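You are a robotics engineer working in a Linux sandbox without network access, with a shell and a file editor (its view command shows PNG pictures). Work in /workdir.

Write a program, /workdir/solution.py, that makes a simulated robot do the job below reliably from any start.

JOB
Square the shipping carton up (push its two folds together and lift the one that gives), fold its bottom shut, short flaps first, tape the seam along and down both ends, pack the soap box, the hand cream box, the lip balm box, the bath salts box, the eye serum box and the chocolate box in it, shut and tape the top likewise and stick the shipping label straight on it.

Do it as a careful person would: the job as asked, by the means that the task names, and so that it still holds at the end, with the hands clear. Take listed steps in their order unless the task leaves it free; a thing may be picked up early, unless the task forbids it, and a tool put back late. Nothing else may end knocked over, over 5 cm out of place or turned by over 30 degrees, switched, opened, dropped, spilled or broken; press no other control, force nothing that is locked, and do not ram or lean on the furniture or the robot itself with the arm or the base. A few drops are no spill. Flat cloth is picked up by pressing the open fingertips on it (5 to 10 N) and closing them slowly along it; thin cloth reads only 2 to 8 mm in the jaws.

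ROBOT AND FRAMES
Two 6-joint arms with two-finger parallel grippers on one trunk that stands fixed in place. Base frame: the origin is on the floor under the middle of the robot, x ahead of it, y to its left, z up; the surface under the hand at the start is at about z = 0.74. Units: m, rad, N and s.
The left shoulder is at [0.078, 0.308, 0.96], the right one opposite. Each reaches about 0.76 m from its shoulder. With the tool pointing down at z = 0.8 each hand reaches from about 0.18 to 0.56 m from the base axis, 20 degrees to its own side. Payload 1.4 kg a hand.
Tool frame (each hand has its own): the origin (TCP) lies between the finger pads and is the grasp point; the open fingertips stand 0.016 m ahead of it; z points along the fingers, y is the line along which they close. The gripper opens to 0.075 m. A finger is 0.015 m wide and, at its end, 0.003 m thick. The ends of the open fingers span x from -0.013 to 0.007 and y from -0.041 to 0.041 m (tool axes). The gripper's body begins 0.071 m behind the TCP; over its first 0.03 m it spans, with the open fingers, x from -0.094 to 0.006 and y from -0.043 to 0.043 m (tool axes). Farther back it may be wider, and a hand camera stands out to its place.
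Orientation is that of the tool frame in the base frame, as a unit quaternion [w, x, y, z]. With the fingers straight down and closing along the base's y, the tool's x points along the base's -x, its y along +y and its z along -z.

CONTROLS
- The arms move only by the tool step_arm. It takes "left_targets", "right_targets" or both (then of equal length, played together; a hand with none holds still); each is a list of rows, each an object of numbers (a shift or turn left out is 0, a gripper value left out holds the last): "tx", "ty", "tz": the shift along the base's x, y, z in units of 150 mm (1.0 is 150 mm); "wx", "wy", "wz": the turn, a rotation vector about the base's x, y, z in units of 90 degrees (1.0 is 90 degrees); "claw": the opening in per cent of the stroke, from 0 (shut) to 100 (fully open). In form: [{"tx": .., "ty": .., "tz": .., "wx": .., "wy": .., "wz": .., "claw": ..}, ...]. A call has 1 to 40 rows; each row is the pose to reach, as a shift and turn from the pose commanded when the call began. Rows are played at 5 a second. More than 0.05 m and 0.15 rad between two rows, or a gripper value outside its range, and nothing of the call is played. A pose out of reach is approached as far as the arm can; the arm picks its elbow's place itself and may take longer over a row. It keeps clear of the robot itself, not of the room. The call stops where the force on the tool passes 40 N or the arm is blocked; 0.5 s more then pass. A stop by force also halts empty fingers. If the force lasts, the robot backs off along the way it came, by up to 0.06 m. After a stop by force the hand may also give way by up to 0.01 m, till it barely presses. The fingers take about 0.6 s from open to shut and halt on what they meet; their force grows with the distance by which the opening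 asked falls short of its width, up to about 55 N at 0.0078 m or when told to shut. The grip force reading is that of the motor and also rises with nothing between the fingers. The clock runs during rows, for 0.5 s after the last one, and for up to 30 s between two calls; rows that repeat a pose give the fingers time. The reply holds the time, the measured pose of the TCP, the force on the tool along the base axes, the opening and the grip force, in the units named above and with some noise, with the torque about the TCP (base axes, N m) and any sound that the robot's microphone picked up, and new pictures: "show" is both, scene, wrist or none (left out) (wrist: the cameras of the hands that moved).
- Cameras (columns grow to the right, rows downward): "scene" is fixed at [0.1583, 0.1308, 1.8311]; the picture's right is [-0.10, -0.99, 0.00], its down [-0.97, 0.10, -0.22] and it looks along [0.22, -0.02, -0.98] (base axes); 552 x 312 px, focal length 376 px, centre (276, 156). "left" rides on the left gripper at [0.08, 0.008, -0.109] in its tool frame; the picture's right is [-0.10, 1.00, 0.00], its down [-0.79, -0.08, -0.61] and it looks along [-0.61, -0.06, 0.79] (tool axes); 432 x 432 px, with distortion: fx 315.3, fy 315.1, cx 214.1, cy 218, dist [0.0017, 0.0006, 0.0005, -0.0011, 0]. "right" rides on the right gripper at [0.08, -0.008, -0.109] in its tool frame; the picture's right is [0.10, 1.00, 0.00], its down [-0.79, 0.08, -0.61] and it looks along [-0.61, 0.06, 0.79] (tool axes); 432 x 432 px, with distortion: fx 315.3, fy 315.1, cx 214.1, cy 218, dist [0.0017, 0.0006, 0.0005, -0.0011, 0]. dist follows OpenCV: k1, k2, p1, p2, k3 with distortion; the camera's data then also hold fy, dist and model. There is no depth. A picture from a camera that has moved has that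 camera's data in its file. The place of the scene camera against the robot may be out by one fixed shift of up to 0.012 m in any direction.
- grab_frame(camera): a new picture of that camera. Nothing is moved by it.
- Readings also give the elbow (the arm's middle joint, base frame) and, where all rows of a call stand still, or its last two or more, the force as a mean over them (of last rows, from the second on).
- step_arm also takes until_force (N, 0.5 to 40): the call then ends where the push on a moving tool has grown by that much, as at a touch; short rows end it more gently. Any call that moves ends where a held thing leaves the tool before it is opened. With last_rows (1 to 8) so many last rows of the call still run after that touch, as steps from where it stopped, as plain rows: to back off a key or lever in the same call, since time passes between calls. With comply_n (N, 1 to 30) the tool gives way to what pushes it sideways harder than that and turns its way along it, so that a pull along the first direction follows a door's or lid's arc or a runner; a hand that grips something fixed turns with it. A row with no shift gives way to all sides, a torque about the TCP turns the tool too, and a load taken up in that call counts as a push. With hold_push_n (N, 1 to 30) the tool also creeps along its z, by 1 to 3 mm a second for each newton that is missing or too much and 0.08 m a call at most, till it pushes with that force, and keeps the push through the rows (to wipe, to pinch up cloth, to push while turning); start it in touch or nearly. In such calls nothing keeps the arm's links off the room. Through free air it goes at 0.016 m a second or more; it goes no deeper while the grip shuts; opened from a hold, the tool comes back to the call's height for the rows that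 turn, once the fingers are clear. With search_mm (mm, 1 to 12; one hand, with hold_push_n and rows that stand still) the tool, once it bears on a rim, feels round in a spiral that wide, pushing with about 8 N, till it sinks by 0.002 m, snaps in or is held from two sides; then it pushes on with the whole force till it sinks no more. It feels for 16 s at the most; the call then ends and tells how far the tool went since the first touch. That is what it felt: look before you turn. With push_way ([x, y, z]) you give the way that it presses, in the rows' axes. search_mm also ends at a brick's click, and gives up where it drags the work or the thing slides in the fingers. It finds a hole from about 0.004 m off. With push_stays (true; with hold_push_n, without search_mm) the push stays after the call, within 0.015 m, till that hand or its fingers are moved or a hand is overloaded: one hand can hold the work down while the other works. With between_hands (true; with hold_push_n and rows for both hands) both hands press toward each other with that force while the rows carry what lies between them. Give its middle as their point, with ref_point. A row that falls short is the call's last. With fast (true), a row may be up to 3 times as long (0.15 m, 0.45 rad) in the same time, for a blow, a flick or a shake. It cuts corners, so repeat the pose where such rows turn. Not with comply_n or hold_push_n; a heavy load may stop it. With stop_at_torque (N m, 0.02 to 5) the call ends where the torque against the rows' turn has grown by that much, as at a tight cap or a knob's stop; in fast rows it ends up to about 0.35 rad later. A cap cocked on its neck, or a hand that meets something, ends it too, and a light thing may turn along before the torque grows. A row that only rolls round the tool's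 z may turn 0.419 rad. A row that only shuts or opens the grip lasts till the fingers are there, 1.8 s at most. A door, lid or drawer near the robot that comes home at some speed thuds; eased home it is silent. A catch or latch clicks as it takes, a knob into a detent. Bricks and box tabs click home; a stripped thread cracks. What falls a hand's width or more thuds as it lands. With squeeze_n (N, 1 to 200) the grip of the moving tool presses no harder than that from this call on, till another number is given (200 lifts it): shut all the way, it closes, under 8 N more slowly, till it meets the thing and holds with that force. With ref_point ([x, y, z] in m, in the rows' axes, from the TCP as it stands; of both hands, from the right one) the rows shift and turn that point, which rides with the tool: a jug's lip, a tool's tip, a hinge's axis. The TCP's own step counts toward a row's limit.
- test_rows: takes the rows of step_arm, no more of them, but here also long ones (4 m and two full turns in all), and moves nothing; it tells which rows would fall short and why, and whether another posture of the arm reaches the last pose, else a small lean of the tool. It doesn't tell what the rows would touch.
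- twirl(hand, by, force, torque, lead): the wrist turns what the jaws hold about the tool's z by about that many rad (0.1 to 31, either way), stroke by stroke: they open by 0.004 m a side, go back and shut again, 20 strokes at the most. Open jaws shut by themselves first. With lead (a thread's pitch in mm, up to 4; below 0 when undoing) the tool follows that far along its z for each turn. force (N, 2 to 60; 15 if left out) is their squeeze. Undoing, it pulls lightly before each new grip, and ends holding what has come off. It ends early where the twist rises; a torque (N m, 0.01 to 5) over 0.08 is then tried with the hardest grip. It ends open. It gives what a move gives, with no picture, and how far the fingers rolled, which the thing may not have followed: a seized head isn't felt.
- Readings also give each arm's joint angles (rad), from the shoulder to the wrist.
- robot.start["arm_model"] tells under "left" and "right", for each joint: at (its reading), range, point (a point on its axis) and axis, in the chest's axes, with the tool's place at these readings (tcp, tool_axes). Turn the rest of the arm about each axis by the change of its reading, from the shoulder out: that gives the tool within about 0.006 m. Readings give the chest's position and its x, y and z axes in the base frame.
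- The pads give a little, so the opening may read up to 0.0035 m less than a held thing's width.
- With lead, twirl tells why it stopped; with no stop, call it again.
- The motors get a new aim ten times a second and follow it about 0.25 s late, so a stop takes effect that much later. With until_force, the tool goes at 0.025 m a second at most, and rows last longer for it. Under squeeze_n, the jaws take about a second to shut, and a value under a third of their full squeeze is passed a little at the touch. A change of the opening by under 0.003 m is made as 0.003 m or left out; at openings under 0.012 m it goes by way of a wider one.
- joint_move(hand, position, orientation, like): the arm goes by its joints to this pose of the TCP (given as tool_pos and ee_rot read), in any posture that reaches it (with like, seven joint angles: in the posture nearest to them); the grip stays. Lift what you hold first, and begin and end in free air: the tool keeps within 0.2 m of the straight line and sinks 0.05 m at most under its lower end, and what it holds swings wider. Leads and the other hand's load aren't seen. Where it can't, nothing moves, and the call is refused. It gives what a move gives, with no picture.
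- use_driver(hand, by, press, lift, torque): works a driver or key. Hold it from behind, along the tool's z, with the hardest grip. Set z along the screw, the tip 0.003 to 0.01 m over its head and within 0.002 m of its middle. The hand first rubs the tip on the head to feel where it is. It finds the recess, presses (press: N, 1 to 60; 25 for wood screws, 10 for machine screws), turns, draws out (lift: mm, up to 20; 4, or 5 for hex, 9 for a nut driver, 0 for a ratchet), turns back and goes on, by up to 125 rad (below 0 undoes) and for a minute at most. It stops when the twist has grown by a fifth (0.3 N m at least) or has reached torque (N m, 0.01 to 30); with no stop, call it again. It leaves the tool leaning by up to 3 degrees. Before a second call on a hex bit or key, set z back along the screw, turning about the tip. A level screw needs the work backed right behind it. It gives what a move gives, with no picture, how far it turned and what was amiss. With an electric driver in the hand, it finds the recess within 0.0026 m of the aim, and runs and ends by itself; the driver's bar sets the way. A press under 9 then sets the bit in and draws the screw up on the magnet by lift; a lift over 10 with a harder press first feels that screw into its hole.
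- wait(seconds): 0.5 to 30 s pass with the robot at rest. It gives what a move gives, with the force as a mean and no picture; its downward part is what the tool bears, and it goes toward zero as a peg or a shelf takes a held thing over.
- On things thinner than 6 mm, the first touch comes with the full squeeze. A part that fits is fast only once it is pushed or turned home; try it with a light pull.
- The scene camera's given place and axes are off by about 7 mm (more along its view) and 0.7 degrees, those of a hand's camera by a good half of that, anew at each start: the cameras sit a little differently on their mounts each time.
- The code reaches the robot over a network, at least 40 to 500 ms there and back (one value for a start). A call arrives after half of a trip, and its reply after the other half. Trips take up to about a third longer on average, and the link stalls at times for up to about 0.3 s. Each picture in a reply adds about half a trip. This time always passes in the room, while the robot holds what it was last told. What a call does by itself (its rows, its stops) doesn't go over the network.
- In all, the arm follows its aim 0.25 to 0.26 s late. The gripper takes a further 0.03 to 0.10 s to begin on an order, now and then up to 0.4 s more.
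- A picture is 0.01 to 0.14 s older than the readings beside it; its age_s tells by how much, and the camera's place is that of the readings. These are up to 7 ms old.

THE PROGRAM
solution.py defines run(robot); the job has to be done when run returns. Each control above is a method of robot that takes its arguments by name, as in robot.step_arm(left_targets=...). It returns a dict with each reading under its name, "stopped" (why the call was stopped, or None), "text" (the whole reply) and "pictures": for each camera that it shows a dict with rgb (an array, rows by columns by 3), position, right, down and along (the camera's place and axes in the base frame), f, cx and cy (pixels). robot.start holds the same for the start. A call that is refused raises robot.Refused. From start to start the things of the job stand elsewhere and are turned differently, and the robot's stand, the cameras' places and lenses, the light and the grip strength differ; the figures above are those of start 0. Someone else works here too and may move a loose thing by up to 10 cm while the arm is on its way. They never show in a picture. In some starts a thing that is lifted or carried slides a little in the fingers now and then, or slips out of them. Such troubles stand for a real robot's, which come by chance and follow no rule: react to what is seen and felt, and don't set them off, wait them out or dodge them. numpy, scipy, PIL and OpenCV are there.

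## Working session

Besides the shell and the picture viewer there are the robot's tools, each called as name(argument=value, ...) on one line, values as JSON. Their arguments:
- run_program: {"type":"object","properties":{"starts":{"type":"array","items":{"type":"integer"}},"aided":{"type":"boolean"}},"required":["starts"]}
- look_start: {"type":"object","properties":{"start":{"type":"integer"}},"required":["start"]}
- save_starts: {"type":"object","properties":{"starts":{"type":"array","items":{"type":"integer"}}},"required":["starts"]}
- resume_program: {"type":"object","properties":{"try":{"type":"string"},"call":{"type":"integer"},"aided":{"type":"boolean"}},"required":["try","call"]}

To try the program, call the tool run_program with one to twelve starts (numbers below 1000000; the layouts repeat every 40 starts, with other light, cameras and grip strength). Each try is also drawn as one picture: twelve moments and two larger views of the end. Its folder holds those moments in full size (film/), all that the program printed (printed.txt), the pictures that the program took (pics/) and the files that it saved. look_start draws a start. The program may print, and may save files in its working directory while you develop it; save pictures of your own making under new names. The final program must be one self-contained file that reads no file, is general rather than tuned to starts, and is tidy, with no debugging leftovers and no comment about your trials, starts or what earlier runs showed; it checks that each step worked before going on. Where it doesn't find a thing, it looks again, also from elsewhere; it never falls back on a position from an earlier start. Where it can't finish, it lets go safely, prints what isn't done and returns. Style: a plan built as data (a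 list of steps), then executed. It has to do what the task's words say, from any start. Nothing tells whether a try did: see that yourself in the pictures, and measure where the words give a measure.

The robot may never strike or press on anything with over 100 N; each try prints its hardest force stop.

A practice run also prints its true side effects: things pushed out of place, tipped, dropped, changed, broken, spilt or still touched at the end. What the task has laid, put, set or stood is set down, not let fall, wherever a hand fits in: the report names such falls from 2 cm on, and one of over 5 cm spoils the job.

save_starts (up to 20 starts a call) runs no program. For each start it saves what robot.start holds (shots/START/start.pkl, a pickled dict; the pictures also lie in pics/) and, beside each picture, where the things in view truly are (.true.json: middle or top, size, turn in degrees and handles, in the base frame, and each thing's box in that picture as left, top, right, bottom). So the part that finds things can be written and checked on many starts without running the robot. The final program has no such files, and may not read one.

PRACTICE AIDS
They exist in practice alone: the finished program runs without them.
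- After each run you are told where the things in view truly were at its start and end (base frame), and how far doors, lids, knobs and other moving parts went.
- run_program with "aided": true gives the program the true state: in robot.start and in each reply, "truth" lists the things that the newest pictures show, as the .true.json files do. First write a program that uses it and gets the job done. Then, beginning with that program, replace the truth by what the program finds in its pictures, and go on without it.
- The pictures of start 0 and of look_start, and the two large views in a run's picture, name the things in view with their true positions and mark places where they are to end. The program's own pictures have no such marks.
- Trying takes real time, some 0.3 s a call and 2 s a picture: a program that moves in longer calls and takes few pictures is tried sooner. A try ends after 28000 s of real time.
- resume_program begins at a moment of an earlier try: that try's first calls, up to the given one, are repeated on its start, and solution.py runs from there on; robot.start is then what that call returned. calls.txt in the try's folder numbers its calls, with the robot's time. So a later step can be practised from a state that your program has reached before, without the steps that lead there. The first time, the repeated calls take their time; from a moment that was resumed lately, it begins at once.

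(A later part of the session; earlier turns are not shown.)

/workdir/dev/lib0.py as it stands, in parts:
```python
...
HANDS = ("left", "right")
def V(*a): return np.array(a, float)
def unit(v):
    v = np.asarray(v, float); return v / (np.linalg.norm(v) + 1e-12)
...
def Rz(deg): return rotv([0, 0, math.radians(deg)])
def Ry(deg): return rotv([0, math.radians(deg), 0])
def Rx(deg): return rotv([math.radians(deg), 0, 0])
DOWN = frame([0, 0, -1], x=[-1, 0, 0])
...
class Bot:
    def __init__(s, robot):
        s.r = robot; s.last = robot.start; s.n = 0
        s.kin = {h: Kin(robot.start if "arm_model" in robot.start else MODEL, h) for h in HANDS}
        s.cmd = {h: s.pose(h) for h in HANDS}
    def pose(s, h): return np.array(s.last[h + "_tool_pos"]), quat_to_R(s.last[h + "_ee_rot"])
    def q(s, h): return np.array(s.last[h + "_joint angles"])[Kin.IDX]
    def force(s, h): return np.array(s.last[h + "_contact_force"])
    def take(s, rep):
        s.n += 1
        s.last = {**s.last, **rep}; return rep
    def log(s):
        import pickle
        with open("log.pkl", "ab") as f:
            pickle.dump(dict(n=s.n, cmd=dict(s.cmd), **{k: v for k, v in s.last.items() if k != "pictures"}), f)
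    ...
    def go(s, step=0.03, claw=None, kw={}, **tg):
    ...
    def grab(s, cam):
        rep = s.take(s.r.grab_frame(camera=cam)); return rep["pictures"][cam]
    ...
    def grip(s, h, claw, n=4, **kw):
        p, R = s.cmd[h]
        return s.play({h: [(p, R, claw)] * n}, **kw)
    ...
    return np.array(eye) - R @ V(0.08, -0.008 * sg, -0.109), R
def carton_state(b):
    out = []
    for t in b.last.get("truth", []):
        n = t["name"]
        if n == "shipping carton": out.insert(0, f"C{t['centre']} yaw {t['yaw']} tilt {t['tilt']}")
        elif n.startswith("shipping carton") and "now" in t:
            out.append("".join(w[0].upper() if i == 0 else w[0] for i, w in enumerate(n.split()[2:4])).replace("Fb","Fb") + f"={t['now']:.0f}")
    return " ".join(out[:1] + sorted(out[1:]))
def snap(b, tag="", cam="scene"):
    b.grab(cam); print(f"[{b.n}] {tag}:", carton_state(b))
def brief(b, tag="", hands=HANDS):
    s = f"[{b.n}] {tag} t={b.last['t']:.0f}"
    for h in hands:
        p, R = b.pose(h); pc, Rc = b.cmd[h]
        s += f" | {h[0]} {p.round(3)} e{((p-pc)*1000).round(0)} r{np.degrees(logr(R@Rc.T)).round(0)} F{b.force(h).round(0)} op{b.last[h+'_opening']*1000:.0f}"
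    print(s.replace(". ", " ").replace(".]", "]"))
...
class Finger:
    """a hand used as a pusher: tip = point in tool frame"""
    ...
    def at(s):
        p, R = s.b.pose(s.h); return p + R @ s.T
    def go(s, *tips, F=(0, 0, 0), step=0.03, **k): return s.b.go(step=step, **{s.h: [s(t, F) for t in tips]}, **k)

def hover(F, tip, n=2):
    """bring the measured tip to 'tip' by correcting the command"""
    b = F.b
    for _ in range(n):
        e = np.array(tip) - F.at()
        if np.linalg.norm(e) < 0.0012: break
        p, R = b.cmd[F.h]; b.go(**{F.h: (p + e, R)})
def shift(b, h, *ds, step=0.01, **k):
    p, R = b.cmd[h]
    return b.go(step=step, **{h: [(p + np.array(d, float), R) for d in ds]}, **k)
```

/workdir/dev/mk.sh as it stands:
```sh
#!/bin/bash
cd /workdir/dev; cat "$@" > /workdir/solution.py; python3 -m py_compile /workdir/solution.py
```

View /workdir/pics/m.png

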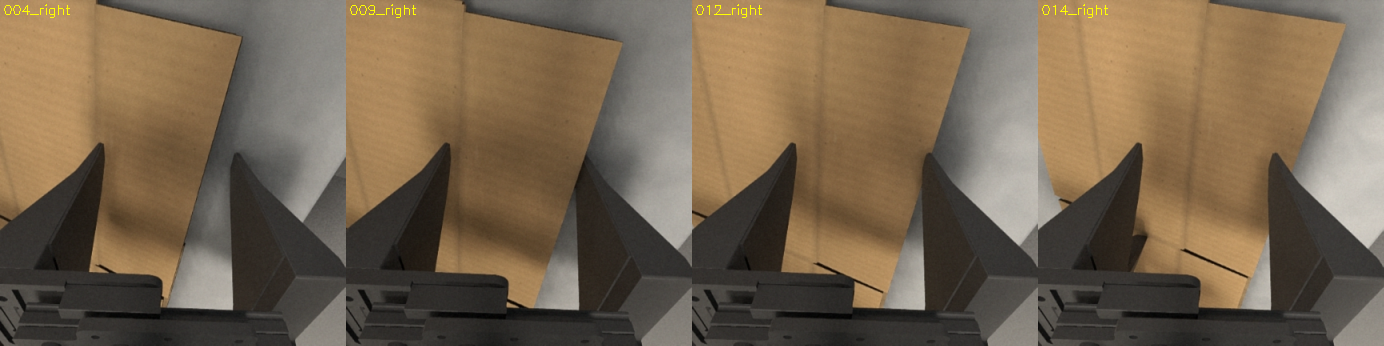

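```bash
cd /workdir; cat > dev/e5.py <<'E'
def run(robot):
    b = Bot(robot)
    cx, cy = 0.485, 0.11
    L = Finger(b, 'left', Ry(-15) @ DOWN); R = Finger(b, 'right', Ry(-42) @ Rz(90) @ DOWN, T=(0, -0.039, 0.016))
    if (R.R @ R.T)[0] > 0.0: R.T[1] *= -1
    hx = cx - 0.048; y = cy - 0.15
    b.go(right=R([hx - 0.095, y, 0.83]), left=L([cx, cy - 0.02, 0.83]), claw=100)
    b.go(left=L([cx, cy - 0.02, 0.722]), right=R([hx - 0.095, y, 0.734]), step=0.015); brief(b, 'touch')
    zr = R.at()[2]
    R.go([hx - 0.095, y, zr + 0.012]); hover(R, [hx - 0.095, y, zr + 0.003])
    shift(b, 'right', (0.045, 0, 0.002), step=0.008); brief(b, R.at()); snap(b, 'in', 'right')
    for a in (15, 35):
        t = math.radians(a)
        R.go([hx - 0.04 * math.cos(t), y, zr + 0.007 + 0.06 * math.sin(t)], step=0.006); brief(b, a); snap(b, a, 'right')
    R.R = Ry(-5) @ Rz(90) @ DOWN
    R.go([hx - 0.025, y, zr + 0.045], step=0.008); snap(b, 'up', 'right')
    b.grip('right', 0); brief(b, 'pinch'); snap(b, 'pinch', 'right')
    b.grip('right', 100); snap(b, 'free', 'right')
    shift(b, 'right', (-0.02, 0, 0.02), (-0.02, 0, 0.08), step=0.02); snap(b, 'free', 'right')
    b.take(robot.wait(seconds=10)); snap(b, 'wait', 'right')
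E
dev/mk.sh lib0.py e5.py
```

```text
(no output)
```

run_program(starts=[13], aided=true)

```text
start 13: the program ran to its end; ended at 31 s after 21 calls; force stops 0; side effects: order box back is still touched; picture: runs/016_start13/film.png
truly, at the start (base frame, m): shipping carton middle [0.485, 0.11, 0.742], turned -90.0 degrees; soap box middle [0.39, 0.31, 0.754], turned -86.0 degrees; shipping carton inside top [0.443, 0.11, 0.818], turned -90.0 degrees; hand cream box middle [0.39, 0.405, 0.755], turned -95.0 degrees; lip balm box middle [0.512, 0.31, 0.752], turned -93.0 degrees; bath salts box middle [0.512, 0.405, 0.756], turned -84.0 degrees; eye serum box middle [0.634, 0.31, 0.756], turned -88.0 degrees; chocolate box middle [0.634, 0.405, 0.751], turned -94.0 degrees; shipping label middle [0.47, -0.41, 0.815], turned -90.0 degrees; shipping carton back bottom flap middle [0.399, -0.04, 0.751], turned to 0.0 degrees (shut 90.0, open 0.0); shipping carton front bottom flap middle [0.399, 0.11, 0.742], turned to 0.0 degrees (shut 90.0, open 0.0); shipping carton left bottom flap middle [0.403, 0.145, 0.748], turned to 0.0 degrees (shut 90.0, open 0.0); shipping carton back wall middle [0.485, -0.04, 0.751], turned to 178.0 degrees (shut 90.0, open 0.0); shipping carton left wall middle [0.485, 0.145, 0.748], turned to 2.0 degrees (shut 90.0, open 0.0); shipping carton back top flap middle [0.571, -0.04, 0.751], turned to 0.0 degrees (shut 90.0, open 0.0); shipping carton front top flap middle [0.571, 0.11, 0.742], turned to 0.0 degrees (shut 90.0, open 0.0)
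truly, at the end (base frame, m): shipping carton middle [0.5, 0.1, 0.742], turned -83.0 degrees; soap box middle [0.39, 0.31, 0.754], turned -86.0 degrees; shipping carton inside top [0.459, 0.095, 0.818], turned -83.0 degrees; hand cream box middle [0.39, 0.405, 0.755], turned -95.0 degrees; lip balm box middle [0.512, 0.31, 0.752], turned -93.0 degrees; bath salts box middle [0.512, 0.405, 0.756], turned -84.0 degrees; eye serum box middle [0.634, 0.31, 0.756], turned -88.0 degrees; chocolate box middle [0.634, 0.405, 0.751], turned -94.0 degrees; shipping label middle [0.47, -0.41, 0.815], turned -90.0 degrees; shipping carton left wall middle [0.496, 0.135, 0.748], turned to 2.0 degrees (shut 90.0, open 0.0); shipping carton front top flap middle [0.586, 0.11, 0.742], turned to 0.1 degrees (shut 90.0, open 0.0); shipping carton front bottom flap middle [0.415, 0.09, 0.742], turned to 0.1 degrees (shut 90.0, open 0.0); shipping carton left top flap middle [0.578, 0.144, 0.748], turned to 0.0 degrees (shut 90.0, open 0.0); shipping carton left bottom flap middle [0.415, 0.126, 0.748], turned to 0.0 degrees (shut 90.0, open 0.0); shipping carton back wall middle [0.517, -0.049, 0.751], turned to 178.0 degrees (shut 90.0, open 0.0); shipping carton back bottom flap middle [0.432, -0.059, 0.751], turned to -0.5 degrees (shut 90.0, open 0.0)
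truly, parts that move: shipping carton back bottom flap turns from 90 (shut) to 0 (open) degrees: 0 at the start, -4.9 to 0.2 on the way, -0.5 at the end; shipping carton front bottom flap turns from 90 (shut) to 0 (open) degrees: 0 at the start, 0 to 0.1 on the way, 0.1 at the end; shipping carton left bottom flap turns from 90 (shut) to 0 (open) degrees: 0 at the start, 0 to 0 on the way, 0 at the end; shipping carton back wall turns from 90 (shut) to 0 (open) degrees: 178 at the start, 178 to 178 on the way, 178 at the end; shipping carton left wall turns from 90 (shut) to 0 (open) degrees: 2 at the start, 2 to 2 on the way, 2 at the end; shipping carton back top flap turns from 90 (shut) to 0 (open) degrees: 0 at the start, 0 to 0 on the way, 0 at the end; shipping carton front top flap turns from 90 (shut) to 0 (open) degrees: 0 at the start, 0 to 0.1 on the way, 0.1 at the end; shipping carton left top flap turns from 90 (shut) to 0 (open) degrees: 0 at the start, 0 to 0 on the way, 0 at the end
[2] touch t=6 | l [0.482 0.088 0.77 ] e[ 2 -2 33] r[-1 -0 -1] F[-3  3 13] op75 | r [ 0.359 -0.039  0.783] e[-1  1 11] r[ 0 -1  0] F[-4  1  6] op75
[6] [ 0.38321314 -0.04240538  0.74576675] t=10 | l [0.498 0.08  0.77 ] e[ 17 -10  33] r[-3 -4 -0] F[-2  1  8] op75 | r [ 0.402 -0.042  0.784] e[-6 -3 -1] r[-1  1  0] F[-2 -1  1] op75
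[7] in: C[0.498, 0.102, 0.742] yaw -85.0 tilt 0 Bb=0 Bw=178 Fb=0 Ft=0 Lb=0 Lt=0 Lw=2
[8] 15 t=12 | l [0.499 0.079 0.77 ] e[ 18 -11  33] r[-3 -4 -0] F[-1  1  8] op75 | r [ 0.406 -0.044  0.793] e[-11  -4 -12] r[-1  2  0] F[ 0  1 -4] op75
[9] 15: C[0.499, 0.101, 0.742] yaw -85.0 tilt 0 Bb=-5 Fb=0 Ft=0 Lb=0 Lt=0 Lw=2 Rb=1
[10] 35 t=13 | l [0.501 0.079 0.77 ] e[ 21 -11  32] r[-3 -5 -0] F[-1  1  8] op75 | r [ 0.419 -0.038  0.82 ] e[-3  2 -4] r[1 1 1] F[ 0 -0 -0] op75
[11] 35: C[0.5, 0.1, 0.742] yaw -84.0 tilt 0 Bb=-0 Bw=178 Fb=0 Ft=0 Lb=0 Lt=0 Lw=2
  [12] NOTE ['right hand out of reach, approached as far as the arm can: row 3 (row 3: the arm would meet the other arm; sho']
[13] up: C[0.5, 0.1, 0.742] yaw -84.0 tilt 0 Bb=-0 Bw=178 Fb=0 Ft=0 Lb=0 Lt=0 Lw=2
[14] pinch t=16 | l [0.501 0.079 0.77 ] e[ 21 -11  32] r[-3 -5 -0] F[-2  1  9] op75 | r [ 0.431 -0.04   0.82 ] e[ 0 -0 -1] r[ 0  0 -0] F[-0 -0 -1] op0
[15] pinch: C[0.5, 0.1, 0.742] yaw -84.0 tilt 0 Bb=-0 Bw=178 Fb=0 Ft=0 Lb=0 Lt=0 Lw=2
[17] free: C[0.5, 0.1, 0.742] yaw -84.0 tilt 0 Bb=-0 Bw=178 Fb=0 Ft=0 Lb=0 Lt=0 Lw=2
[19] free: C[0.5, 0.1, 0.742] yaw -84.0 tilt 0 Bb=-0 Bw=178 Fb=0 Ft=0 Lb=0 Lt=0 Lw=2
[21] wait: C[0.5, 0.1, 0.742] yaw -83.0 tilt 0 Bb=-0 Bw=178 Fb=0 Ft=0 Lb=0 Lt=0 Lw=2
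```

```bash
cd /workdir; cat runs/016_start13/calls.txt | head -12 | cut -c1-150; cat > dev/res.py <<'E'
"""res.py RUN CALL -> dev/_res.py with the commanded poses at that call"""
import sys,pickle,glob,numpy as np
d=glob.glob(f'/workdir/runs/{int(sys.argv[1]):03d}_*')[0]; n=int(sys.argv[2])
L=[]
with open(d+'/log.pkl','rb') as f:
    try:
        while True: L.append(pickle.load(f))
    except EOFError: pass
e=[l for l in L if l['n']<=n][-1]
cmd={h:(np.round(p,6).tolist(),np.round(R,7).tolist()) for h,(p,R) in e['cmd'].items()}
open('/workdir/dev/_res.py','w').write(f"RES = {dict(n=n,cmd=cmd)!r}\n")
print(d,e['n'],e['t'])
E
python3 - <<'E'
s=open('/workdir/dev/lib0.py').read()
s=s.replace('''        s.cmd = {h: s.pose(h) for h in HANDS}
''','''        s.cmd = {h: s.pose(h) for h in HANDS}
        if "RES" in globals():
            s.n = RES["n"]; s.cmd = {h: (np.array(p), Rot.from_matrix(R).as_matrix()) for h, (p, R) in RES["cmd"].items()}
''',1)
open('/workdir/dev/lib0.py','w').write(s)
E
python3 dev/res.py 16 9
cat > dev/e6.py <<'E'
def run(robot):
    b = Bot(robot)
    b.go(step=0.006, left=(b.cmd['left'][0] + V(-0.015, 0, 0), None), right=(b.cmd['right'][0] + V(0.02, 0, 0), None)); brief(b); snap(b, '', 'right')
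    for k in range(5):
        shift(b, 'right', (0.002 * k, 0, 0.008), step=0.004); brief(b); snap(b, '', 'right')
E
dev/mk.sh _res.py lib0.py e6.py
```

```text
1 3.6 s step_arm
2 5.8 s step_arm
3 6.6 s step_arm
4 7.4 s step_arm
5 8.2 s step_arm
6 9.9 s step_arm
7 10.0 s grab_frame
8 11.5 s step_arm
9 11.5 s grab_frame
10 13.0 s step_arm
11 13.1 s grab_frame
12 14.3 s step_arm
/workdir/runs/016_start13 8 11.5
```

resume_program(try="016_start13", call=9, aided=true)

```text
start 13: the program ran to its end; ended at 20 s after 12 calls; force stops 0; side effects: order box back is still touched; order box left is still touched; order box back bottom is still touched; picture: runs/017_start13/film.png
truly, at the start (base frame, m): shipping carton middle [0.485, 0.11, 0.742], turned -90.0 degrees; soap box middle [0.39, 0.31, 0.754], turned -86.0 degrees; shipping carton inside top [0.443, 0.11, 0.818], turned -90.0 degrees; hand cream box middle [0.39, 0.405, 0.755], turned -95.0 degrees; lip balm box middle [0.512, 0.31, 0.752], turned -93.0 degrees; bath salts box middle [0.512, 0.405, 0.756], turned -84.0 degrees; eye serum box middle [0.634, 0.31, 0.756], turned -88.0 degrees; chocolate box middle [0.634, 0.405, 0.751], turned -94.0 degrees; shipping label middle [0.47, -0.41, 0.815], turned -90.0 degrees; shipping carton back bottom flap middle [0.399, -0.04, 0.751], turned to 0.0 degrees (shut 90.0, open 0.0); shipping carton front bottom flap middle [0.399, 0.11, 0.742], turned to 0.0 degrees (shut 90.0, open 0.0); shipping carton left bottom flap middle [0.403, 0.145, 0.748], turned to 0.0 degrees (shut 90.0, open 0.0); shipping carton back wall middle [0.485, -0.04, 0.751], turned to 178.0 degrees (shut 90.0, open 0.0); shipping carton left wall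 middle [0.485, 0.145, 0.748], turned to 2.0 degrees (shut 90.0, open 0.0); shipping carton back top flap middle [0.571, -0.04, 0.751], turned to 0.0 degrees (shut 90.0, open 0.0); shipping carton front top flap middle [0.571, 0.11, 0.742], turned to 0.0 degrees (shut 90.0, open 0.0)
truly, at the end (base frame, m): shipping carton middle [0.505, 0.1, 0.743], turned -81.0 degrees; soap box middle [0.39, 0.31, 0.754], turned -86.0 degrees; shipping carton inside top [0.465, 0.094, 0.821], turned -81.0 degrees; hand cream box middle [0.39, 0.405, 0.755], turned -95.0 degrees; lip balm box middle [0.512, 0.31, 0.752], turned -93.0 degrees; bath salts box middle [0.512, 0.405, 0.756], turned -84.0 degrees; eye serum box middle [0.634, 0.31, 0.756], turned -88.0 degrees; chocolate box middle [0.634, 0.405, 0.751], turned -94.0 degrees; shipping label middle [0.47, -0.41, 0.815], turned -90.0 degrees; shipping carton back bottom flap middle [0.444, -0.06, 0.764], turned to -14.9 degrees (shut 90.0, open 0.0); shipping carton left wall middle [0.5, 0.135, 0.749], turned to 2.0 degrees (shut 90.0, open 0.0); shipping carton right bottom flap middle [0.451, -0.095, 0.748], turned to 0.8 degrees (shut 90.0, open 0.0); shipping carton front bottom flap middle [0.42, 0.088, 0.745], turned to 0.1 degrees (shut 90.0, open 0.0); shipping carton front top flap middle [0.59, 0.113, 0.742], turned to 1.4 degrees (shut 90.0, open 0.0); shipping carton left bottom flap middle [0.419, 0.123, 0.751], turned to 0.0 degrees (shut 90.0, open 0.0); shipping carton left top flap middle [0.581, 0.148, 0.748], turned to -1.0 degrees (shut 90.0, open 0.0)
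truly, parts that move: shipping carton back bottom flap turns from 90 (shut) to 0 (open) degrees: 0 at the start, -14.9 to 0.2 on the way, -14.9 at the end; shipping carton front bottom flap turns from 90 (shut) to 0 (open) degrees: 0 at the start, 0 to 0.1 on the way, 0.1 at the end; shipping carton left bottom flap turns from 90 (shut) to 0 (open) degrees: 0 at the start, 0 to 0 on the way, 0 at the end; shipping carton back wall turns from 90 (shut) to 0 (open) degrees: 178 at the start, 178 to 178 on the way, 178 at the end; shipping carton left wall turns from 90 (shut) to 0 (open) degrees: 2 at the start, 2 to 2 on the way, 2 at the end; shipping carton back top flap turns from 90 (shut) to 0 (open) degrees: 0 at the start, 0 to 0 on the way, 0 at the end; shipping carton front top flap turns from 90 (shut) to 0 (open) degrees: 0 at the start, 0 to 1.4 on the way, 1.4 at the end; shipping carton left top flap turns from 90 (shut) to 0 (open) degrees: 0 at the start, -1 to 0 on the way, -1 at the end
[10]  t=13 | l [0.502 0.078 0.77 ] e[ 36 -12  33] r[-4 -8  1] F[ 2 -0  8] op75 | r [ 0.419 -0.049  0.791] e[-18  -9 -14] r[-2  4  0] F[-4 -1 -3] op75
[11] : C[0.503, 0.101, 0.742] yaw -82.0 tilt 0 Bb=-4 Bw=178 Fb=0 Ft=0 Lb=0 Lt=0 Lw=2
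[12]  t=14 | l [0.502 0.078 0.77 ] e[ 37 -12  33] r[-4 -8  1] F[ 3 -0  7] op75 | r [ 0.421 -0.05   0.793] e[-16  -9 -20] r[-2  4  0] F[-1  2 -4] op75
[13] : C[0.504, 0.101, 0.742] yaw -82.0 tilt 0 Bb=-6 Fb=0 Ft=0 Lb=0 Lt=0 Lw=2 Rb=1
[14]  t=16 | l [0.502 0.078 0.77 ] e[ 37 -12  33] r[-4 -8  1] F[3 0 7] op75 | r [ 0.422 -0.049  0.798] e[-17  -9 -24] r[-2  5  0] F[-3 -0 -4] op75
[15] : C[0.504, 0.101, 0.742] yaw -82.0 tilt 0 Bb=-9 Fb=0 Ft=0 Lb=0 Lt=0 Lw=2 Rb=1
[16]  t=17 | l [0.502 0.078 0.77 ] e[ 37 -12  33] r[-4 -8  1] F[ 1 -0 10] op75 | r [ 0.423 -0.049  0.803] e[-20  -9 -26] r[-2  5  0] F[-3 -2 -4] op75
[17] : C[0.504, 0.101, 0.742] yaw -82.0 tilt 0 Bb=-12 Fb=0 Ft=0 Lb=0 Lt=-0 Lw=2 Rb=1
[18]  t=18 | l [0.503 0.078 0.771] e[ 37 -13  33] r[-4 -8  2] F[ 2  0 10] op75 | r [ 0.426 -0.05   0.807] e[-23 -10 -30] r[-3  6  1] F[-2 -0 -5] op75
[19] : C[0.504, 0.101, 0.743] yaw -82.0 tilt 1 Bb=-14 Fb=0 Ft=1 Lb=0 Lt=-1 Lw=2 Rb=1
  [20] NOTE ['right hand out of reach, approached as far as the arm can: row 3 (row 3: the arm would meet the other arm; sho']
[20]  t=20 | l [0.504 0.077 0.771] e[ 38 -13  34] r[-4 -8  2] F[2 0 9] op75 | r [ 0.428 -0.051  0.809] e[0 0 0] r[0 0 0] F[-3 -2 -4] op75
[21] : C[0.505, 0.1, 0.743] yaw -81.0 tilt 1 Bb=-15 Fb=0 Ft=1 Lb=0 Lt=-1 Lw=2 Rb=1
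```

```bash
cd /workdir
sed -i 's/={t\[.now.\]:.0f}")/={t["'"'"'"]}")/' dev/lib0.py 2>/dev/null; git diff 2>/dev/null | head -0; grep -n "now" dev/lib0.py
```

```text
166:        elif n.startswith("shipping carton") and "now" in t:
```

```bash
cd /workdir; sed -n 160,172p dev/lib0.py; python3 - <<'E'
s=open('/workdir/dev/lib0.py').read()
i=s.index('def carton_state'); j=s.index('def snap')
s=s[:i]+'''def carton_state(b):
    out = []; head = ""
    for t in b.last.get("truth", []):
        n = t["name"]
        if n == "shipping carton": head = f"C{t['centre']} yaw {t['yaw']} tilt {t['tilt']}"
        elif n.startswith("shipping carton") and "now" in t:
            w = n.split()[2:4]
            out.append(w[0][0].upper() + w[1][0] + f"={t['now']:g}")
    return " ".join([head] + sorted(out))
'''+s[j:]
open('/workdir/dev/lib0.py','w').write(s)
E
cat > dev/e7.py <<'E'
def run(robot):
    b = Bot(robot)
    cx, cy = 0.485, 0.11
    L = Finger(b, 'left', Ry(-15) @ Rx(-35) @ DOWN); R = Finger(b, 'right', Ry(-20) @ Rx(6) @ DOWN)
    b.go(right=R([cx, cy - 0.278, 0.85]), left=L([cx, cy + 0.125, 0.85]), claw=0)
    b.go(left=L([cx, cy + 0.125, 0.733]), right=R([cx, cy - 0.278, 0.735]), step=0.015); brief(b, 'touch')
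    zl = L.at()[2]; zr = R.at()[2]
    b.go(left=L([cx, cy + 0.125, zl + 0.003]), right=R([cx, cy - 0.278, zr + 0.006]))
    for F in (3, 12, 21):
        b.go(left=L([cx, cy + 0.113, zl], (0, -F, -2)), right=R([cx, cy - 0.268, zr + 0.001], (0, F, -1)), step=0.008); brief(b, F); snap(b, F, 'right')
    b.grab('left')
    for dz in (0.012, 0.025, 0.05):
        b.go(left=L([cx, cy + 0.113, zl + dz], (0, -F, -F*dz/0.37)), right=R([cx, cy - 0.268, zr + 0.001], (0, F, -1+F*dz/0.37)), step=0.005); brief(b, F); snap(b, F, 'right')
    b.grab('left')
E
dev/mk.sh lib0.py e7.py
```

```text
    return np.array(eye) - R @ V(0.08, -0.008 * sg, -0.109), R
def carton_state(b):
    out = []
    for t in b.last.get("truth", []):
        n = t["name"]
        if n == "shipping carton": out.insert(0, f"C{t['centre']} yaw {t['yaw']} tilt {t['tilt']}")
        elif n.startswith("shipping carton") and "now" in t:
            out.append("".join(w[0].upper() if i == 0 else w[0] for i, w in enumerate(n.split()[2:4])).replace("Fb","Fb") + f"={t["'"]}")
    return " ".join(out[:1] + sorted(out[1:]))
def snap(b, tag="", cam="scene"):
    b.grab(cam); print(f"[{b.n}] {tag}:", carton_state(b))
def brief(b, tag="", hands=HANDS):
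    s = f"[{b.n}] {tag} t={b.last['t']:.0f}"
```

run_program(starts=[13], aided=true)

```text
start 13: the program ran to its end; ended at 16 s after 17 calls; force stops 0; side effects: order box is still touched; order box left is still touched; order box back is still touched; picture: runs/018_start13/film.png
truly, at the start (base frame, m): shipping carton middle [0.485, 0.11, 0.742], turned -90.0 degrees; soap box middle [0.39, 0.31, 0.754], turned -86.0 degrees; shipping carton inside top [0.443, 0.11, 0.818], turned -90.0 degrees; hand cream box middle [0.39, 0.405, 0.755], turned -95.0 degrees; lip balm box middle [0.512, 0.31, 0.752], turned -93.0 degrees; bath salts box middle [0.512, 0.405, 0.756], turned -84.0 degrees; eye serum box middle [0.634, 0.31, 0.756], turned -88.0 degrees; chocolate box middle [0.634, 0.405, 0.751], turned -94.0 degrees; shipping label middle [0.47, -0.41, 0.815], turned -90.0 degrees; shipping carton back bottom flap middle [0.399, -0.04, 0.751], turned to 0.0 degrees (shut 90.0, open 0.0); shipping carton front bottom flap middle [0.399, 0.11, 0.742], turned to 0.0 degrees (shut 90.0, open 0.0); shipping carton left bottom flap middle [0.403, 0.145, 0.748], turned to 0.0 degrees (shut 90.0, open 0.0); shipping carton back wall middle [0.485, -0.04, 0.751], turned to 178.0 degrees (shut 90.0, open 0.0); shipping carton left wall middle [0.485, 0.145, 0.748], turned to 2.0 degrees (shut 90.0, open 0.0); shipping carton back top flap middle [0.571, -0.04, 0.751], turned to 0.0 degrees (shut 90.0, open 0.0); shipping carton front top flap middle [0.571, 0.11, 0.742], turned to 0.0 degrees (shut 90.0, open 0.0)
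truly, at the end (base frame, m): shipping carton middle [0.48, 0.108, 0.763], turned -87.0 degrees; soap box middle [0.39, 0.31, 0.754], turned -86.0 degrees; shipping carton inside top [0.439, 0.091, 0.838], turned -87.0 degrees; hand cream box middle [0.39, 0.405, 0.755], turned -95.0 degrees; lip balm box middle [0.512, 0.31, 0.752], turned -93.0 degrees; bath salts box middle [0.512, 0.405, 0.756], turned -84.0 degrees; eye serum box middle [0.634, 0.31, 0.756], turned -88.0 degrees; chocolate box middle [0.634, 0.405, 0.751], turned -94.0 degrees; shipping label middle [0.47, -0.41, 0.815], turned -90.0 degrees; shipping carton right wall middle [0.489, -0.075, 0.746], turned to 14.4 degrees (shut 90.0, open 0.0); shipping carton left wall middle [0.478, 0.141, 0.792], turned to 14.4 degrees (shut 90.0, open 0.0); blue tape gun middle [0.509, -0.253, 0.769], turned 5.0 degrees; shipping carton right bottom flap middle [0.407, -0.079, 0.746], turned to 0.2 degrees (shut 90.0, open 0.0); shipping carton back wall middle [0.487, -0.042, 0.775], turned to 165.6 degrees (shut 90.0, open 0.0); shipping carton left bottom flap middle [0.396, 0.137, 0.792], turned to 0.0 degrees (shut 90.0, open 0.0); shipping carton left top flap middle [0.561, 0.145, 0.793], turned to 0.0 degrees (shut 90.0, open 0.0)
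truly, parts that move: shipping carton back bottom flap turns from 90 (shut) to 0 (open) degrees: 0 at the start, 0 to 0 on the way, 0 at the end; shipping carton front bottom flap turns from 90 (shut) to 0 (open) degrees: 0 at the start, 0 to 0 on the way, 0 at the end; shipping carton left bottom flap turns from 90 (shut) to 0 (open) degrees: 0 at the start, 0 to 0 on the way, 0 at the end; shipping carton back wall turns from 90 (shut) to 0 (open) degrees: 178 at the start, 165.6 to 178 on the way, 165.6 at the end; shipping carton left wall turns from 90 (shut) to 0 (open) degrees: 2 at the start, 2 to 14.4 on the way, 14.4 at the end; shipping carton back top flap turns from 90 (shut) to 0 (open) degrees: 0 at the start, 0 to 0 on the way, 0 at the end; shipping carton front top flap turns from 90 (shut) to 0 (open) degrees: 0 at the start, 0 to 0 on the way, 0 at the end; shipping carton left top flap turns from 90 (shut) to 0 (open) degrees: 0 at the start, 0 to 0 on the way, 0 at the end
[2] touch t=5 | l [0.483 0.245 0.757] e[ 1  1 12] r[-0 -0  0] F[-2  2  5] op0 | r [ 0.48  -0.169  0.76 ] e[ 1  0 10] r[-0 -1 -0] F[-3  0  7] op0
[4] 3 t=7 | l [0.478 0.228 0.758] e[3 7 3] r[ 1 -1  0] F[-1  1  1] op0 | r [ 0.478 -0.147  0.763] e[-1 -4  1] r[-1 -0 -0] F[ 0  0 -1] op0
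[5] 3: C[0.485, 0.109, 0.742] yaw -90.0 tilt 0 Bw=178 Lb=0 Lt=0 Lw=2 Rb=-0 Rw=2
[6] 12 t=9 | l [0.478 0.225 0.759] e[ 14  41 -10] r[ 8 -2  3] F[ 0 10  1] op0 | r [ 0.477 -0.143  0.764] e[ -2 -52 -13] r[-10   1  -5] F[-1 -9  1] op0
[7] 12: C[0.485, 0.109, 0.742] yaw -90.0 tilt 0 Bw=178 Lb=0 Lt=0 Lw=2 Rb=-0 Rw=2
[8] 21 t=11 | l [0.474 0.221 0.759] e[ 25  72 -26] r[15 -4  6] F[-3 17  2] op0 | r [ 0.478 -0.14   0.765] e[  4 -99 -34] r[-19   2 -10] F[ -3 -19   2] op0
[9] 21: C[0.483, 0.108, 0.742] yaw -89.0 tilt 0 Bw=178 Lb=0 Lt=0 Lw=2 Rb=-0 Rw=2
[11] 21 t=13 | l [0.473 0.221 0.766] e[ 21  73 -37] r[16 -3  6] F[-0 18 -2] op0 | r [ 0.479 -0.14   0.765] e[   3 -100  -36] r[-19   2 -10] F[ -0 -17   0] op0
[12] 21: C[0.482, 0.108, 0.745] yaw -89.0 tilt 2 Bb=0 Bw=176.7 Lb=0 Lt=0 Lw=3.3 Rb=0 Rw=3.3
[13] 21 t=14 | l [0.471 0.22  0.778] e[ 20  72 -35] r[16 -3  6] F[-0 16 -0] op0 | r [ 0.48  -0.14   0.765] e[   2 -101  -39] r[-19   2 -10] F[ -1 -17  -2] op0
[14] 21: C[0.481, 0.108, 0.751] yaw -89.0 tilt 5 Bb=0 Bw=173.3 Lb=0 Lt=0 Lw=6.7 Rb=0 Rw=6.7
[15] 21 t=16 | l [0.468 0.219 0.801] e[ 18  69 -31] r[15 -3  5] F[-0 17  1] op0 | r [ 0.485 -0.139  0.769] e[   3 -101  -41] r[-20   3 -10] F[ -3 -19  -1] op0
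[16] 21: C[0.48, 0.108, 0.763] yaw -87.0 tilt 11 Bb=0 Bw=165.6 Lb=0 Lt=0 Lw=14.4 Rb=0.2 Rw=14.4
```

```bash
cd /workdir
python3 dev/res.py 18 16
cat > dev/e8.py <<'E'
def run(robot):
    b = Bot(robot)
    cx, cy = 0.48, 0.108
    L = Finger(b, 'left', Ry(-15) @ Rx(-35) @ DOWN); R = Finger(b, 'right', Ry(-20) @ Rx(6) @ DOWN)
    zl, zr = 0.7445, 0.745
    def pose(al, be, F):
        a, c = math.radians(al), math.radians(be)
        A = V(cx, cy + 0.113, zl + 0.22 * math.sin(a))
        C = V(cx, cy + 0.108 - 0.22 * math.cos(a) - 0.15 * math.cos(c) - 0.006, zr - 0.005 + 0.15 * math.sin(c))
        d = unit(C - A)
        return dict(left=L(A, F * d), right=R(C, -F * d, R=Ry(-20) @ Rx(6 - be * 0.2) @ DOWN))
    for s in ((11, 12, 15), (8, 25, 11), (3, 40, 8), (0, 60, 6), (0, 90, 5), (0, 110, 5)):
        b.go(step=0.008, **pose(*s)); brief(b, s); snap(b, '', 'right')
    b.grab('scene')
    shift(b, 'right', (0, -0.1, 0.01), step=0.01); brief(b); snap(b)
    b.take(robot.wait(seconds=10)); snap(b, 'wait')
E
dev/mk.sh _res.py lib0.py e8.py
```

```text
/workdir/runs/018_start13 15 15.7
```

resume_program(try="018_start13", call=16, aided=true)

```text
start 13: the program ran to its end; ended at 40 s after 17 calls; force stops 0; side effects: order box left is still touched; order box right is still touched; picture: runs/019_start13/film.png
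truly, at the start (base frame, m): shipping carton middle [0.485, 0.11, 0.742], turned -90.0 degrees; soap box middle [0.39, 0.31, 0.754], turned -86.0 degrees; shipping carton inside top [0.443, 0.11, 0.818], turned -90.0 degrees; hand cream box middle [0.39, 0.405, 0.755], turned -95.0 degrees; lip balm box middle [0.512, 0.31, 0.752], turned -93.0 degrees; bath salts box middle [0.512, 0.405, 0.756], turned -84.0 degrees; eye serum box middle [0.634, 0.31, 0.756], turned -88.0 degrees; chocolate box middle [0.634, 0.405, 0.751], turned -94.0 degrees; shipping label middle [0.47, -0.41, 0.815], turned -90.0 degrees; shipping carton back bottom flap middle [0.399, -0.04, 0.751], turned to 0.0 degrees (shut 90.0, open 0.0); shipping carton front bottom flap middle [0.399, 0.11, 0.742], turned to 0.0 degrees (shut 90.0, open 0.0); shipping carton left bottom flap middle [0.403, 0.145, 0.748], turned to 0.0 degrees (shut 90.0, open 0.0); shipping carton back wall middle [0.485, -0.04, 0.751], turned to 178.0 degrees (shut 90.0, open 0.0); shipping carton left wall middle [0.485, 0.145, 0.748], turned to 2.0 degrees (shut 90.0, open 0.0); shipping carton back top flap middle [0.571, -0.04, 0.751], turned to 0.0 degrees (shut 90.0, open 0.0); shipping carton front top flap middle [0.571, 0.11, 0.742], turned to 0.0 degrees (shut 90.0, open 0.0)
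truly, at the end (base frame, m): shipping carton middle [0.473, 0.092, 0.742], turned -95.0 degrees; soap box middle [0.39, 0.31, 0.754], turned -86.0 degrees; shipping carton inside top [0.432, 0.096, 0.818], turned -95.0 degrees; hand cream box middle [0.39, 0.405, 0.755], turned -95.0 degrees; lip balm box middle [0.512, 0.31, 0.752], turned -93.0 degrees; bath salts box middle [0.512, 0.405, 0.756], turned -84.0 degrees; eye serum box middle [0.634, 0.31, 0.756], turned -88.0 degrees; chocolate box middle [0.634, 0.405, 0.751], turned -94.0 degrees; shipping label middle [0.47, -0.41, 0.815], turned -90.0 degrees; shipping carton left wall middle [0.483, 0.192, 0.818], turned to 81.2 degrees (shut 90.0, open 0.0); shipping carton right wall middle [0.462, -0.031, 0.818], turned to 81.2 degrees (shut 90.0, open 0.0); shipping carton left bottom flap middle [0.401, 0.2, 0.818], turned to 0.0 degrees (shut 90.0, open 0.0); shipping carton right bottom flap middle [0.38, -0.023, 0.817], turned to 0.2 degrees (shut 90.0, open 0.0); shipping carton left top flap middle [0.565, 0.183, 0.818], turned to 1.4 degrees (shut 90.0, open 0.0); shipping carton right top flap middle [0.544, -0.039, 0.817], turned to -0.0 degrees (shut 90.0, open 0.0); shipping carton back wall middle [0.471, 0.069, 0.894], turned to 98.8 degrees (shut 90.0, open 0.0)
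truly, parts that move: shipping carton back bottom flap turns from 90 (shut) to 0 (open) degrees: 0 at the start, 0 to 0 on the way, 0 at the end; shipping carton front bottom flap turns from 90 (shut) to 0 (open) degrees: 0 at the start, 0 to 0.1 on the way, 0.1 at the end; shipping carton left bottom flap turns from 90 (shut) to 0 (open) degrees: 0 at the start, 0 to 0 on the way, 0 at the end; shipping carton back wall turns from 90 (shut) to 0 (open) degrees: 178 at the start, 65.1 to 178 on the way, 98.8 at the end; shipping carton left wall turns from 90 (shut) to 0 (open) degrees: 2 at the start, 2 to 114.9 on the way, 81.2 at the end; shipping carton back top flap turns from 90 (shut) to 0 (open) degrees: 0 at the start, 0 to 0 on the way, 0 at the end; shipping carton front top flap turns from 90 (shut) to 0 (open) degrees: 0 at the start, 0 to 0 on the way, 0 at the end; shipping carton left top flap turns from 90 (shut) to 0 (open) degrees: 0 at the start, 0 to 1.7 on the way, 1.4 at the end
[17] (11, 12, 15) t=17 | l [0.472 0.22  0.799] e[ 15  51 -22] r[11 -2  4] F[-3 12  2] op0 | r [ 0.482 -0.138  0.791] e[  2 -73 -24] r[-13   1  -6] F[ -2 -12  -1] op0
[18] : C[0.482, 0.107, 0.762] yaw -88.0 tilt 11 Bw=157.5 Lb=0 Lt=0 Lw=22.5 Rb=0.2 Rw=22.5
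[19] (8, 25, 11) t=18 | l [0.475 0.222 0.795] e[ 10  39 -13] r[ 8 -1  3] F[-2  8  0] op0 | r [ 0.48 -0.13  0.82] e[  3 -52 -12] r[-10   1  -4] F[ 4 -7  0] op0
[20] : C[0.484, 0.107, 0.761] yaw -89.0 tilt 10 Bw=146.7 Lb=0 Lt=0 Lw=33.3 Rb=0.2 Rw=33.3
[21] (3, 40, 8) t=20 | l [0.478 0.223 0.776] e[  7  29 -11] r[ 6 -1  2] F[-3  6  1] op0 | r [ 0.476 -0.114  0.852] e[  1 -37  -2] r[-7  0 -2] F[-0 -7  2] op0
[22] : C[0.485, 0.106, 0.751] yaw -90.0 tilt 5 Bb=0 Bw=137 Lb=0 Lt=0 Lw=43 Rb=0.2 Rw=43
[23] (0, 60, 6) t=22 | l [0.477 0.225 0.766] e[ 3 22 -8] r[ 5 -0  2] F[-1  5  1] op0 | r [ 0.475 -0.072  0.888] e[  1 -24   7] r[-4 -1 -1] F[ 1 -3  2] op0
[24] : C[0.484, 0.106, 0.746] yaw -90.0 tilt 2 Bb=0 Bw=118.7 Lb=0 Lt=0 Lw=61.3 Rb=0.2 Rw=61.3
[25] (0, 90, 5) t=24 | l [0.477 0.221 0.767] e[ 0 13 -6] r[3 0 1] F[ 1  5 -1] op0 | r [0.488 0.025 0.91 ] e[18  4 15] r[ 2 -5 -0] F[-4 -5  4] op0
[26] : C[0.485, 0.1, 0.748] yaw -90.0 tilt 3 Bw=78.1 Lb=0 Lt=1.5 Lw=101.9 Rb=0.2 Rt=-0 Rw=101.9
[27] (0, 110, 5) t=26 | l [0.479 0.222 0.768] e[ 1 13 -5] r[2 1 2] F[ 1  2 -0] op0 | r [0.451 0.034 0.88 ] e[ -3 -22   7] r[-5  1 -0] F[2 0 5] op0
[28] : C[0.474, 0.088, 0.751] yaw -96.0 tilt 4 Bw=65.6 Lb=0 Lt=1.7 Lw=114.4 Rb=0.2 Rt=-0 Rw=114.4
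[30]  t=30 | l [0.478 0.215 0.771] e[ 0  6 -3] r[1 0 1] F[ 0  0 -0] op0 | r [ 0.453 -0.046  0.879] e[-1 -2 -3] r[-1  0 -0] F[2 2 1] op0
[31] : C[0.473, 0.092, 0.742] yaw -95.0 tilt 0 Bw=98.8 Lb=0 Lt=1.4 Lw=81.2 Rb=0.2 Rt=-0 Rw=81.2
[33] wait: C[0.473, 0.092, 0.742] yaw -95.0 tilt 0 Bw=98.8 Lb=0 Lt=1.4 Lw=81.2 Rb=0.2 Rt=-0 Rw=81.2
```

View /workdir/runs/019_start13/film.png

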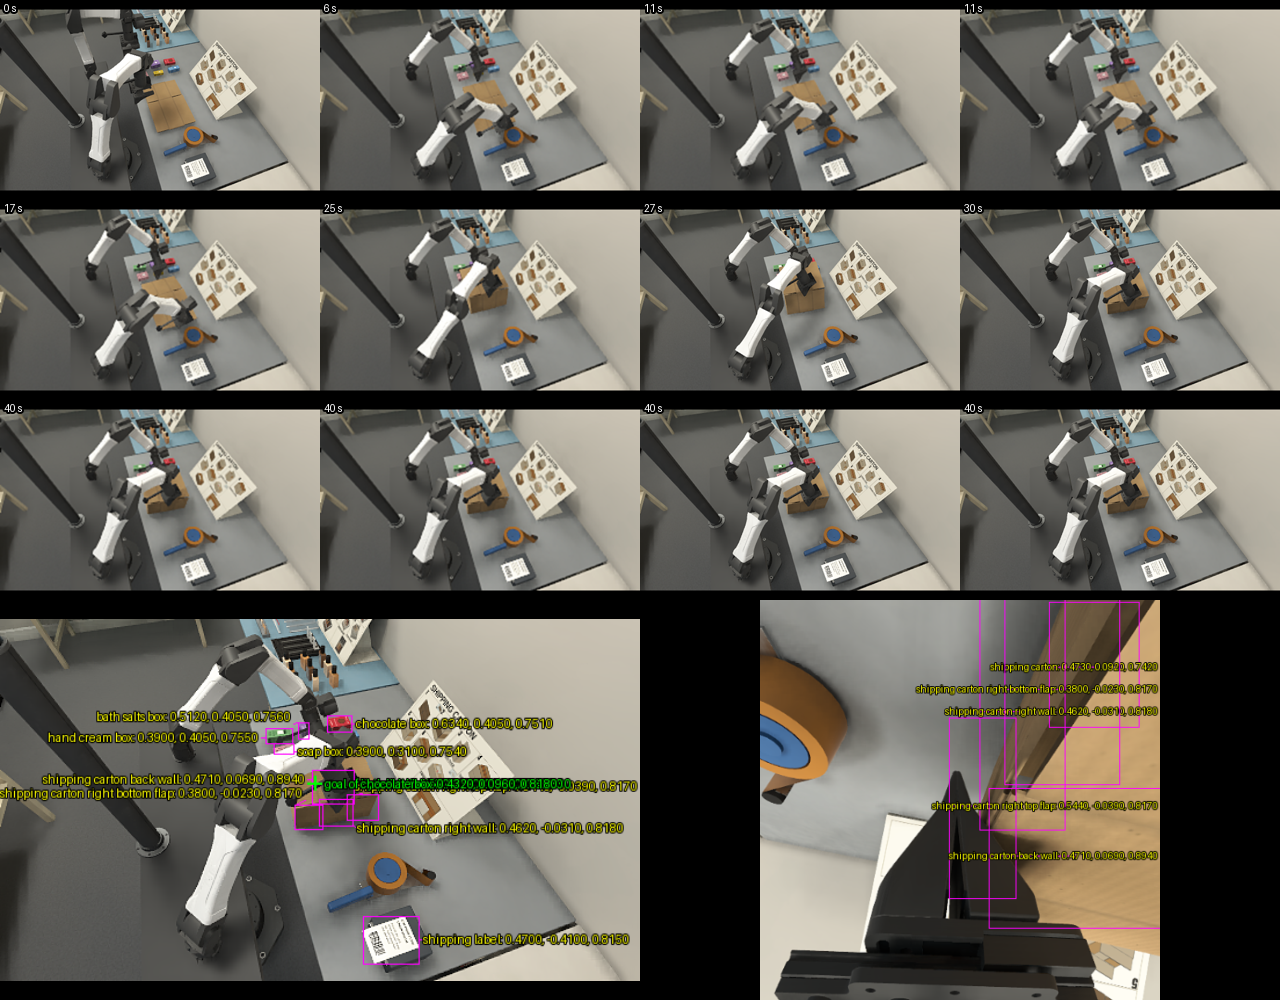

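```bash
cd /workdir
ls runs/005_start3/pics/*.png runs/006_start4/pics/*.png runs/007_start19/pics/*.png runs/011_start19/pics/*.png | sed 's/runs.//' | tr '\n' ' '; python3 - <<'E'
import json,glob
for f in sorted(glob.glob('/workdir/shots/19/pics/*.true.json')):
    for t in json.load(open(f)) if isinstance(json.load(open(f)),list) else json.load(open(f)).get('things',[]):
        if 'gun' in t['name'] or 'board' in t['name'] or 'label' in t['name'] or 'feeder' in t['name']: print(f[-22:],t)
E
cat runs/011_start19/solution.py | sed -n '/^def run/,$p'
```

```text
005_start3/pics/000_left.png 005_start3/pics/000_right.png 005_start3/pics/000_scene.png 005_start3/pics/003_right.png 005_start3/pics/006_right.png 005_start3/pics/009_right.png 005_start3/pics/011_right.png 005_start3/pics/014_right.png 005_start3/pics/016_right.png 005_start3/pics/018_right.png 005_start3/pics/021_right.png 005_start3/pics/022_scene.png 005_start3/pics/024_scene.png 005_start3/pics/028_left.png 005_start3/pics/030_left.png 006_start4/pics/000_left.png 006_start4/pics/000_right.png 006_start4/pics/000_scene.png 006_start4/pics/004_right.png 006_start4/pics/006_right.png 006_start4/pics/009_right.png 006_start4/pics/011_right.png 006_start4/pics/014_right.png 006_start4/pics/016_right.png 006_start4/pics/019_right.png 006_start4/pics/021_right.png 006_start4/pics/022_scene.png 006_start4/pics/024_scene.png 006_start4/pics/028_left.png 006_start4/pics/030_left.png 006_start4/pics/032_left.png 007_start19/pics/000_left.png 007_start19/pics/000_right.png 007_start19/pics/000_scene.png 007_start19/pics/003_left.png 007_start19/pics/004_right.png 007_start19/pics/009_scene.png 007_start19/pics/010_left.png 007_start19/pics/011_right.png 007_start19/pics/013_scene.png 007_start19/pics/015_scene.png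 007_start19/pics/017_scene.png 007_start19/pics/018_left.png 007_start19/pics/019_right.png 007_start19/pics/021_scene.png 007_start19/pics/023_scene.png 007_start19/pics/025_scene.png 007_start19/pics/028_scene.png 011_start19/pics/000_left.png 011_start19/pics/000_right.png 011_start19/pics/000_scene.png 011_start19/pics/005_left.png 011_start19/pics/010_left.png 011_start19/pics/012_left.png 011_start19/pics/014_scene.png 011_start19/pics/016_left.png 011_start19/pics/017_scene.png 011_start19/pics/019_left.png 011_start19/pics/020_scene.png 011_start19/pics/022_left.png 011_start19/pics/023_scene.png ics/000_left.true.json {'name': 'shipping label', 'centre': [0.37, -0.41, 0.815], 'size': [0.076, 0.114, 0.0], 'yaw': -90.0, 'tilt': 0, 'foot_top_z': [0.814, 0.816]}
cs/000_right.true.json {'name': 'shipping label', 'centre': [0.37, -0.41, 0.815], 'size': [0.076, 0.114, 0.0], 'yaw': -90.0, 'tilt': 0, 'foot_top_z': [0.814, 0.816]}
cs/000_scene.true.json {'name': 'shipping label', 'centre': [0.37, -0.41, 0.815], 'size': [0.076, 0.114, 0.0], 'yaw': -90.0, 'tilt': 0, 'foot_top_z': [0.814, 0.816], 'box': [370, 213, 420, 249]}
def run(robot):
    b = Bot(robot)
    cx, cy = 0.385, 0.11
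    RL = Ry(-25) @ Rz(-90) @ DOWN; RR = Rx(8) @ DOWN
    TL = V(0, 0, 0.016)
    def L(tip, F=(0, 0, 0)): return b.bias('left', np.array(tip) - RL @ TL, RL, F, tip)
    def Rr(tip, F=(0, 0, 0)): return b.bias('right', np.array(tip) - 0.016 * RR[:, 2], RR, F, tip)
    b.go(right=Rr([cx, cy - 0.272, 0.85]), left=L([0.29, 0.2, 0.90]), claw=0)
    b.go(left=L([0.245, 0.09, 0.80]))
    b.go(left=L([0.245, 0.09, 0.76]), right=Rr([cx, cy - 0.272, 0.76])); b.grab('left')
    b.go(left=L([0.245, 0.09, 0.72]), step=0.005, kw=dict(until_force=3))
    b.go(right=Rr([cx, cy - 0.272, 0.72]), step=0.005, kw=dict(until_force=3)); brief(b, 'touch')
    zl = (b.pose('left')[0] + RL @ TL)[2]; zr = b.pose('right')[0][2] + 0.016 * RR[2, 2]
    b.go(left=[L([0.245, 0.09, zl + 0.009]), L([0.275, 0.09, zl + 0.007])], step=0.004); brief(b); snap(b, '', 'left')
    b.go(left=L([0.273, 0.09, zl + 0.003], (0, 0, -8)), step=0.004); brief(b); snap(b, '', 'left')
    b.go(right=Rr([cx, cy - 0.264, zr + 0.001], (0, 3, 0)), step=0.005); brief(b); snap(b)
    for th0, th1 in ((0, 10), (10, 25), (25, 50)):
        path = []
        for th in np.linspace(th0, th1, 9)[1:]:
            t = math.radians(th)
            path.append((*Rr([cx, cy - 0.114 - 0.15 * math.cos(t), zr + 0.15 * math.sin(t)], (0, 3 * math.cos(t), 0)), None))
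        b.play({'right': path}); brief(b, th1); snap(b, '', 'left'); snap(b)
```

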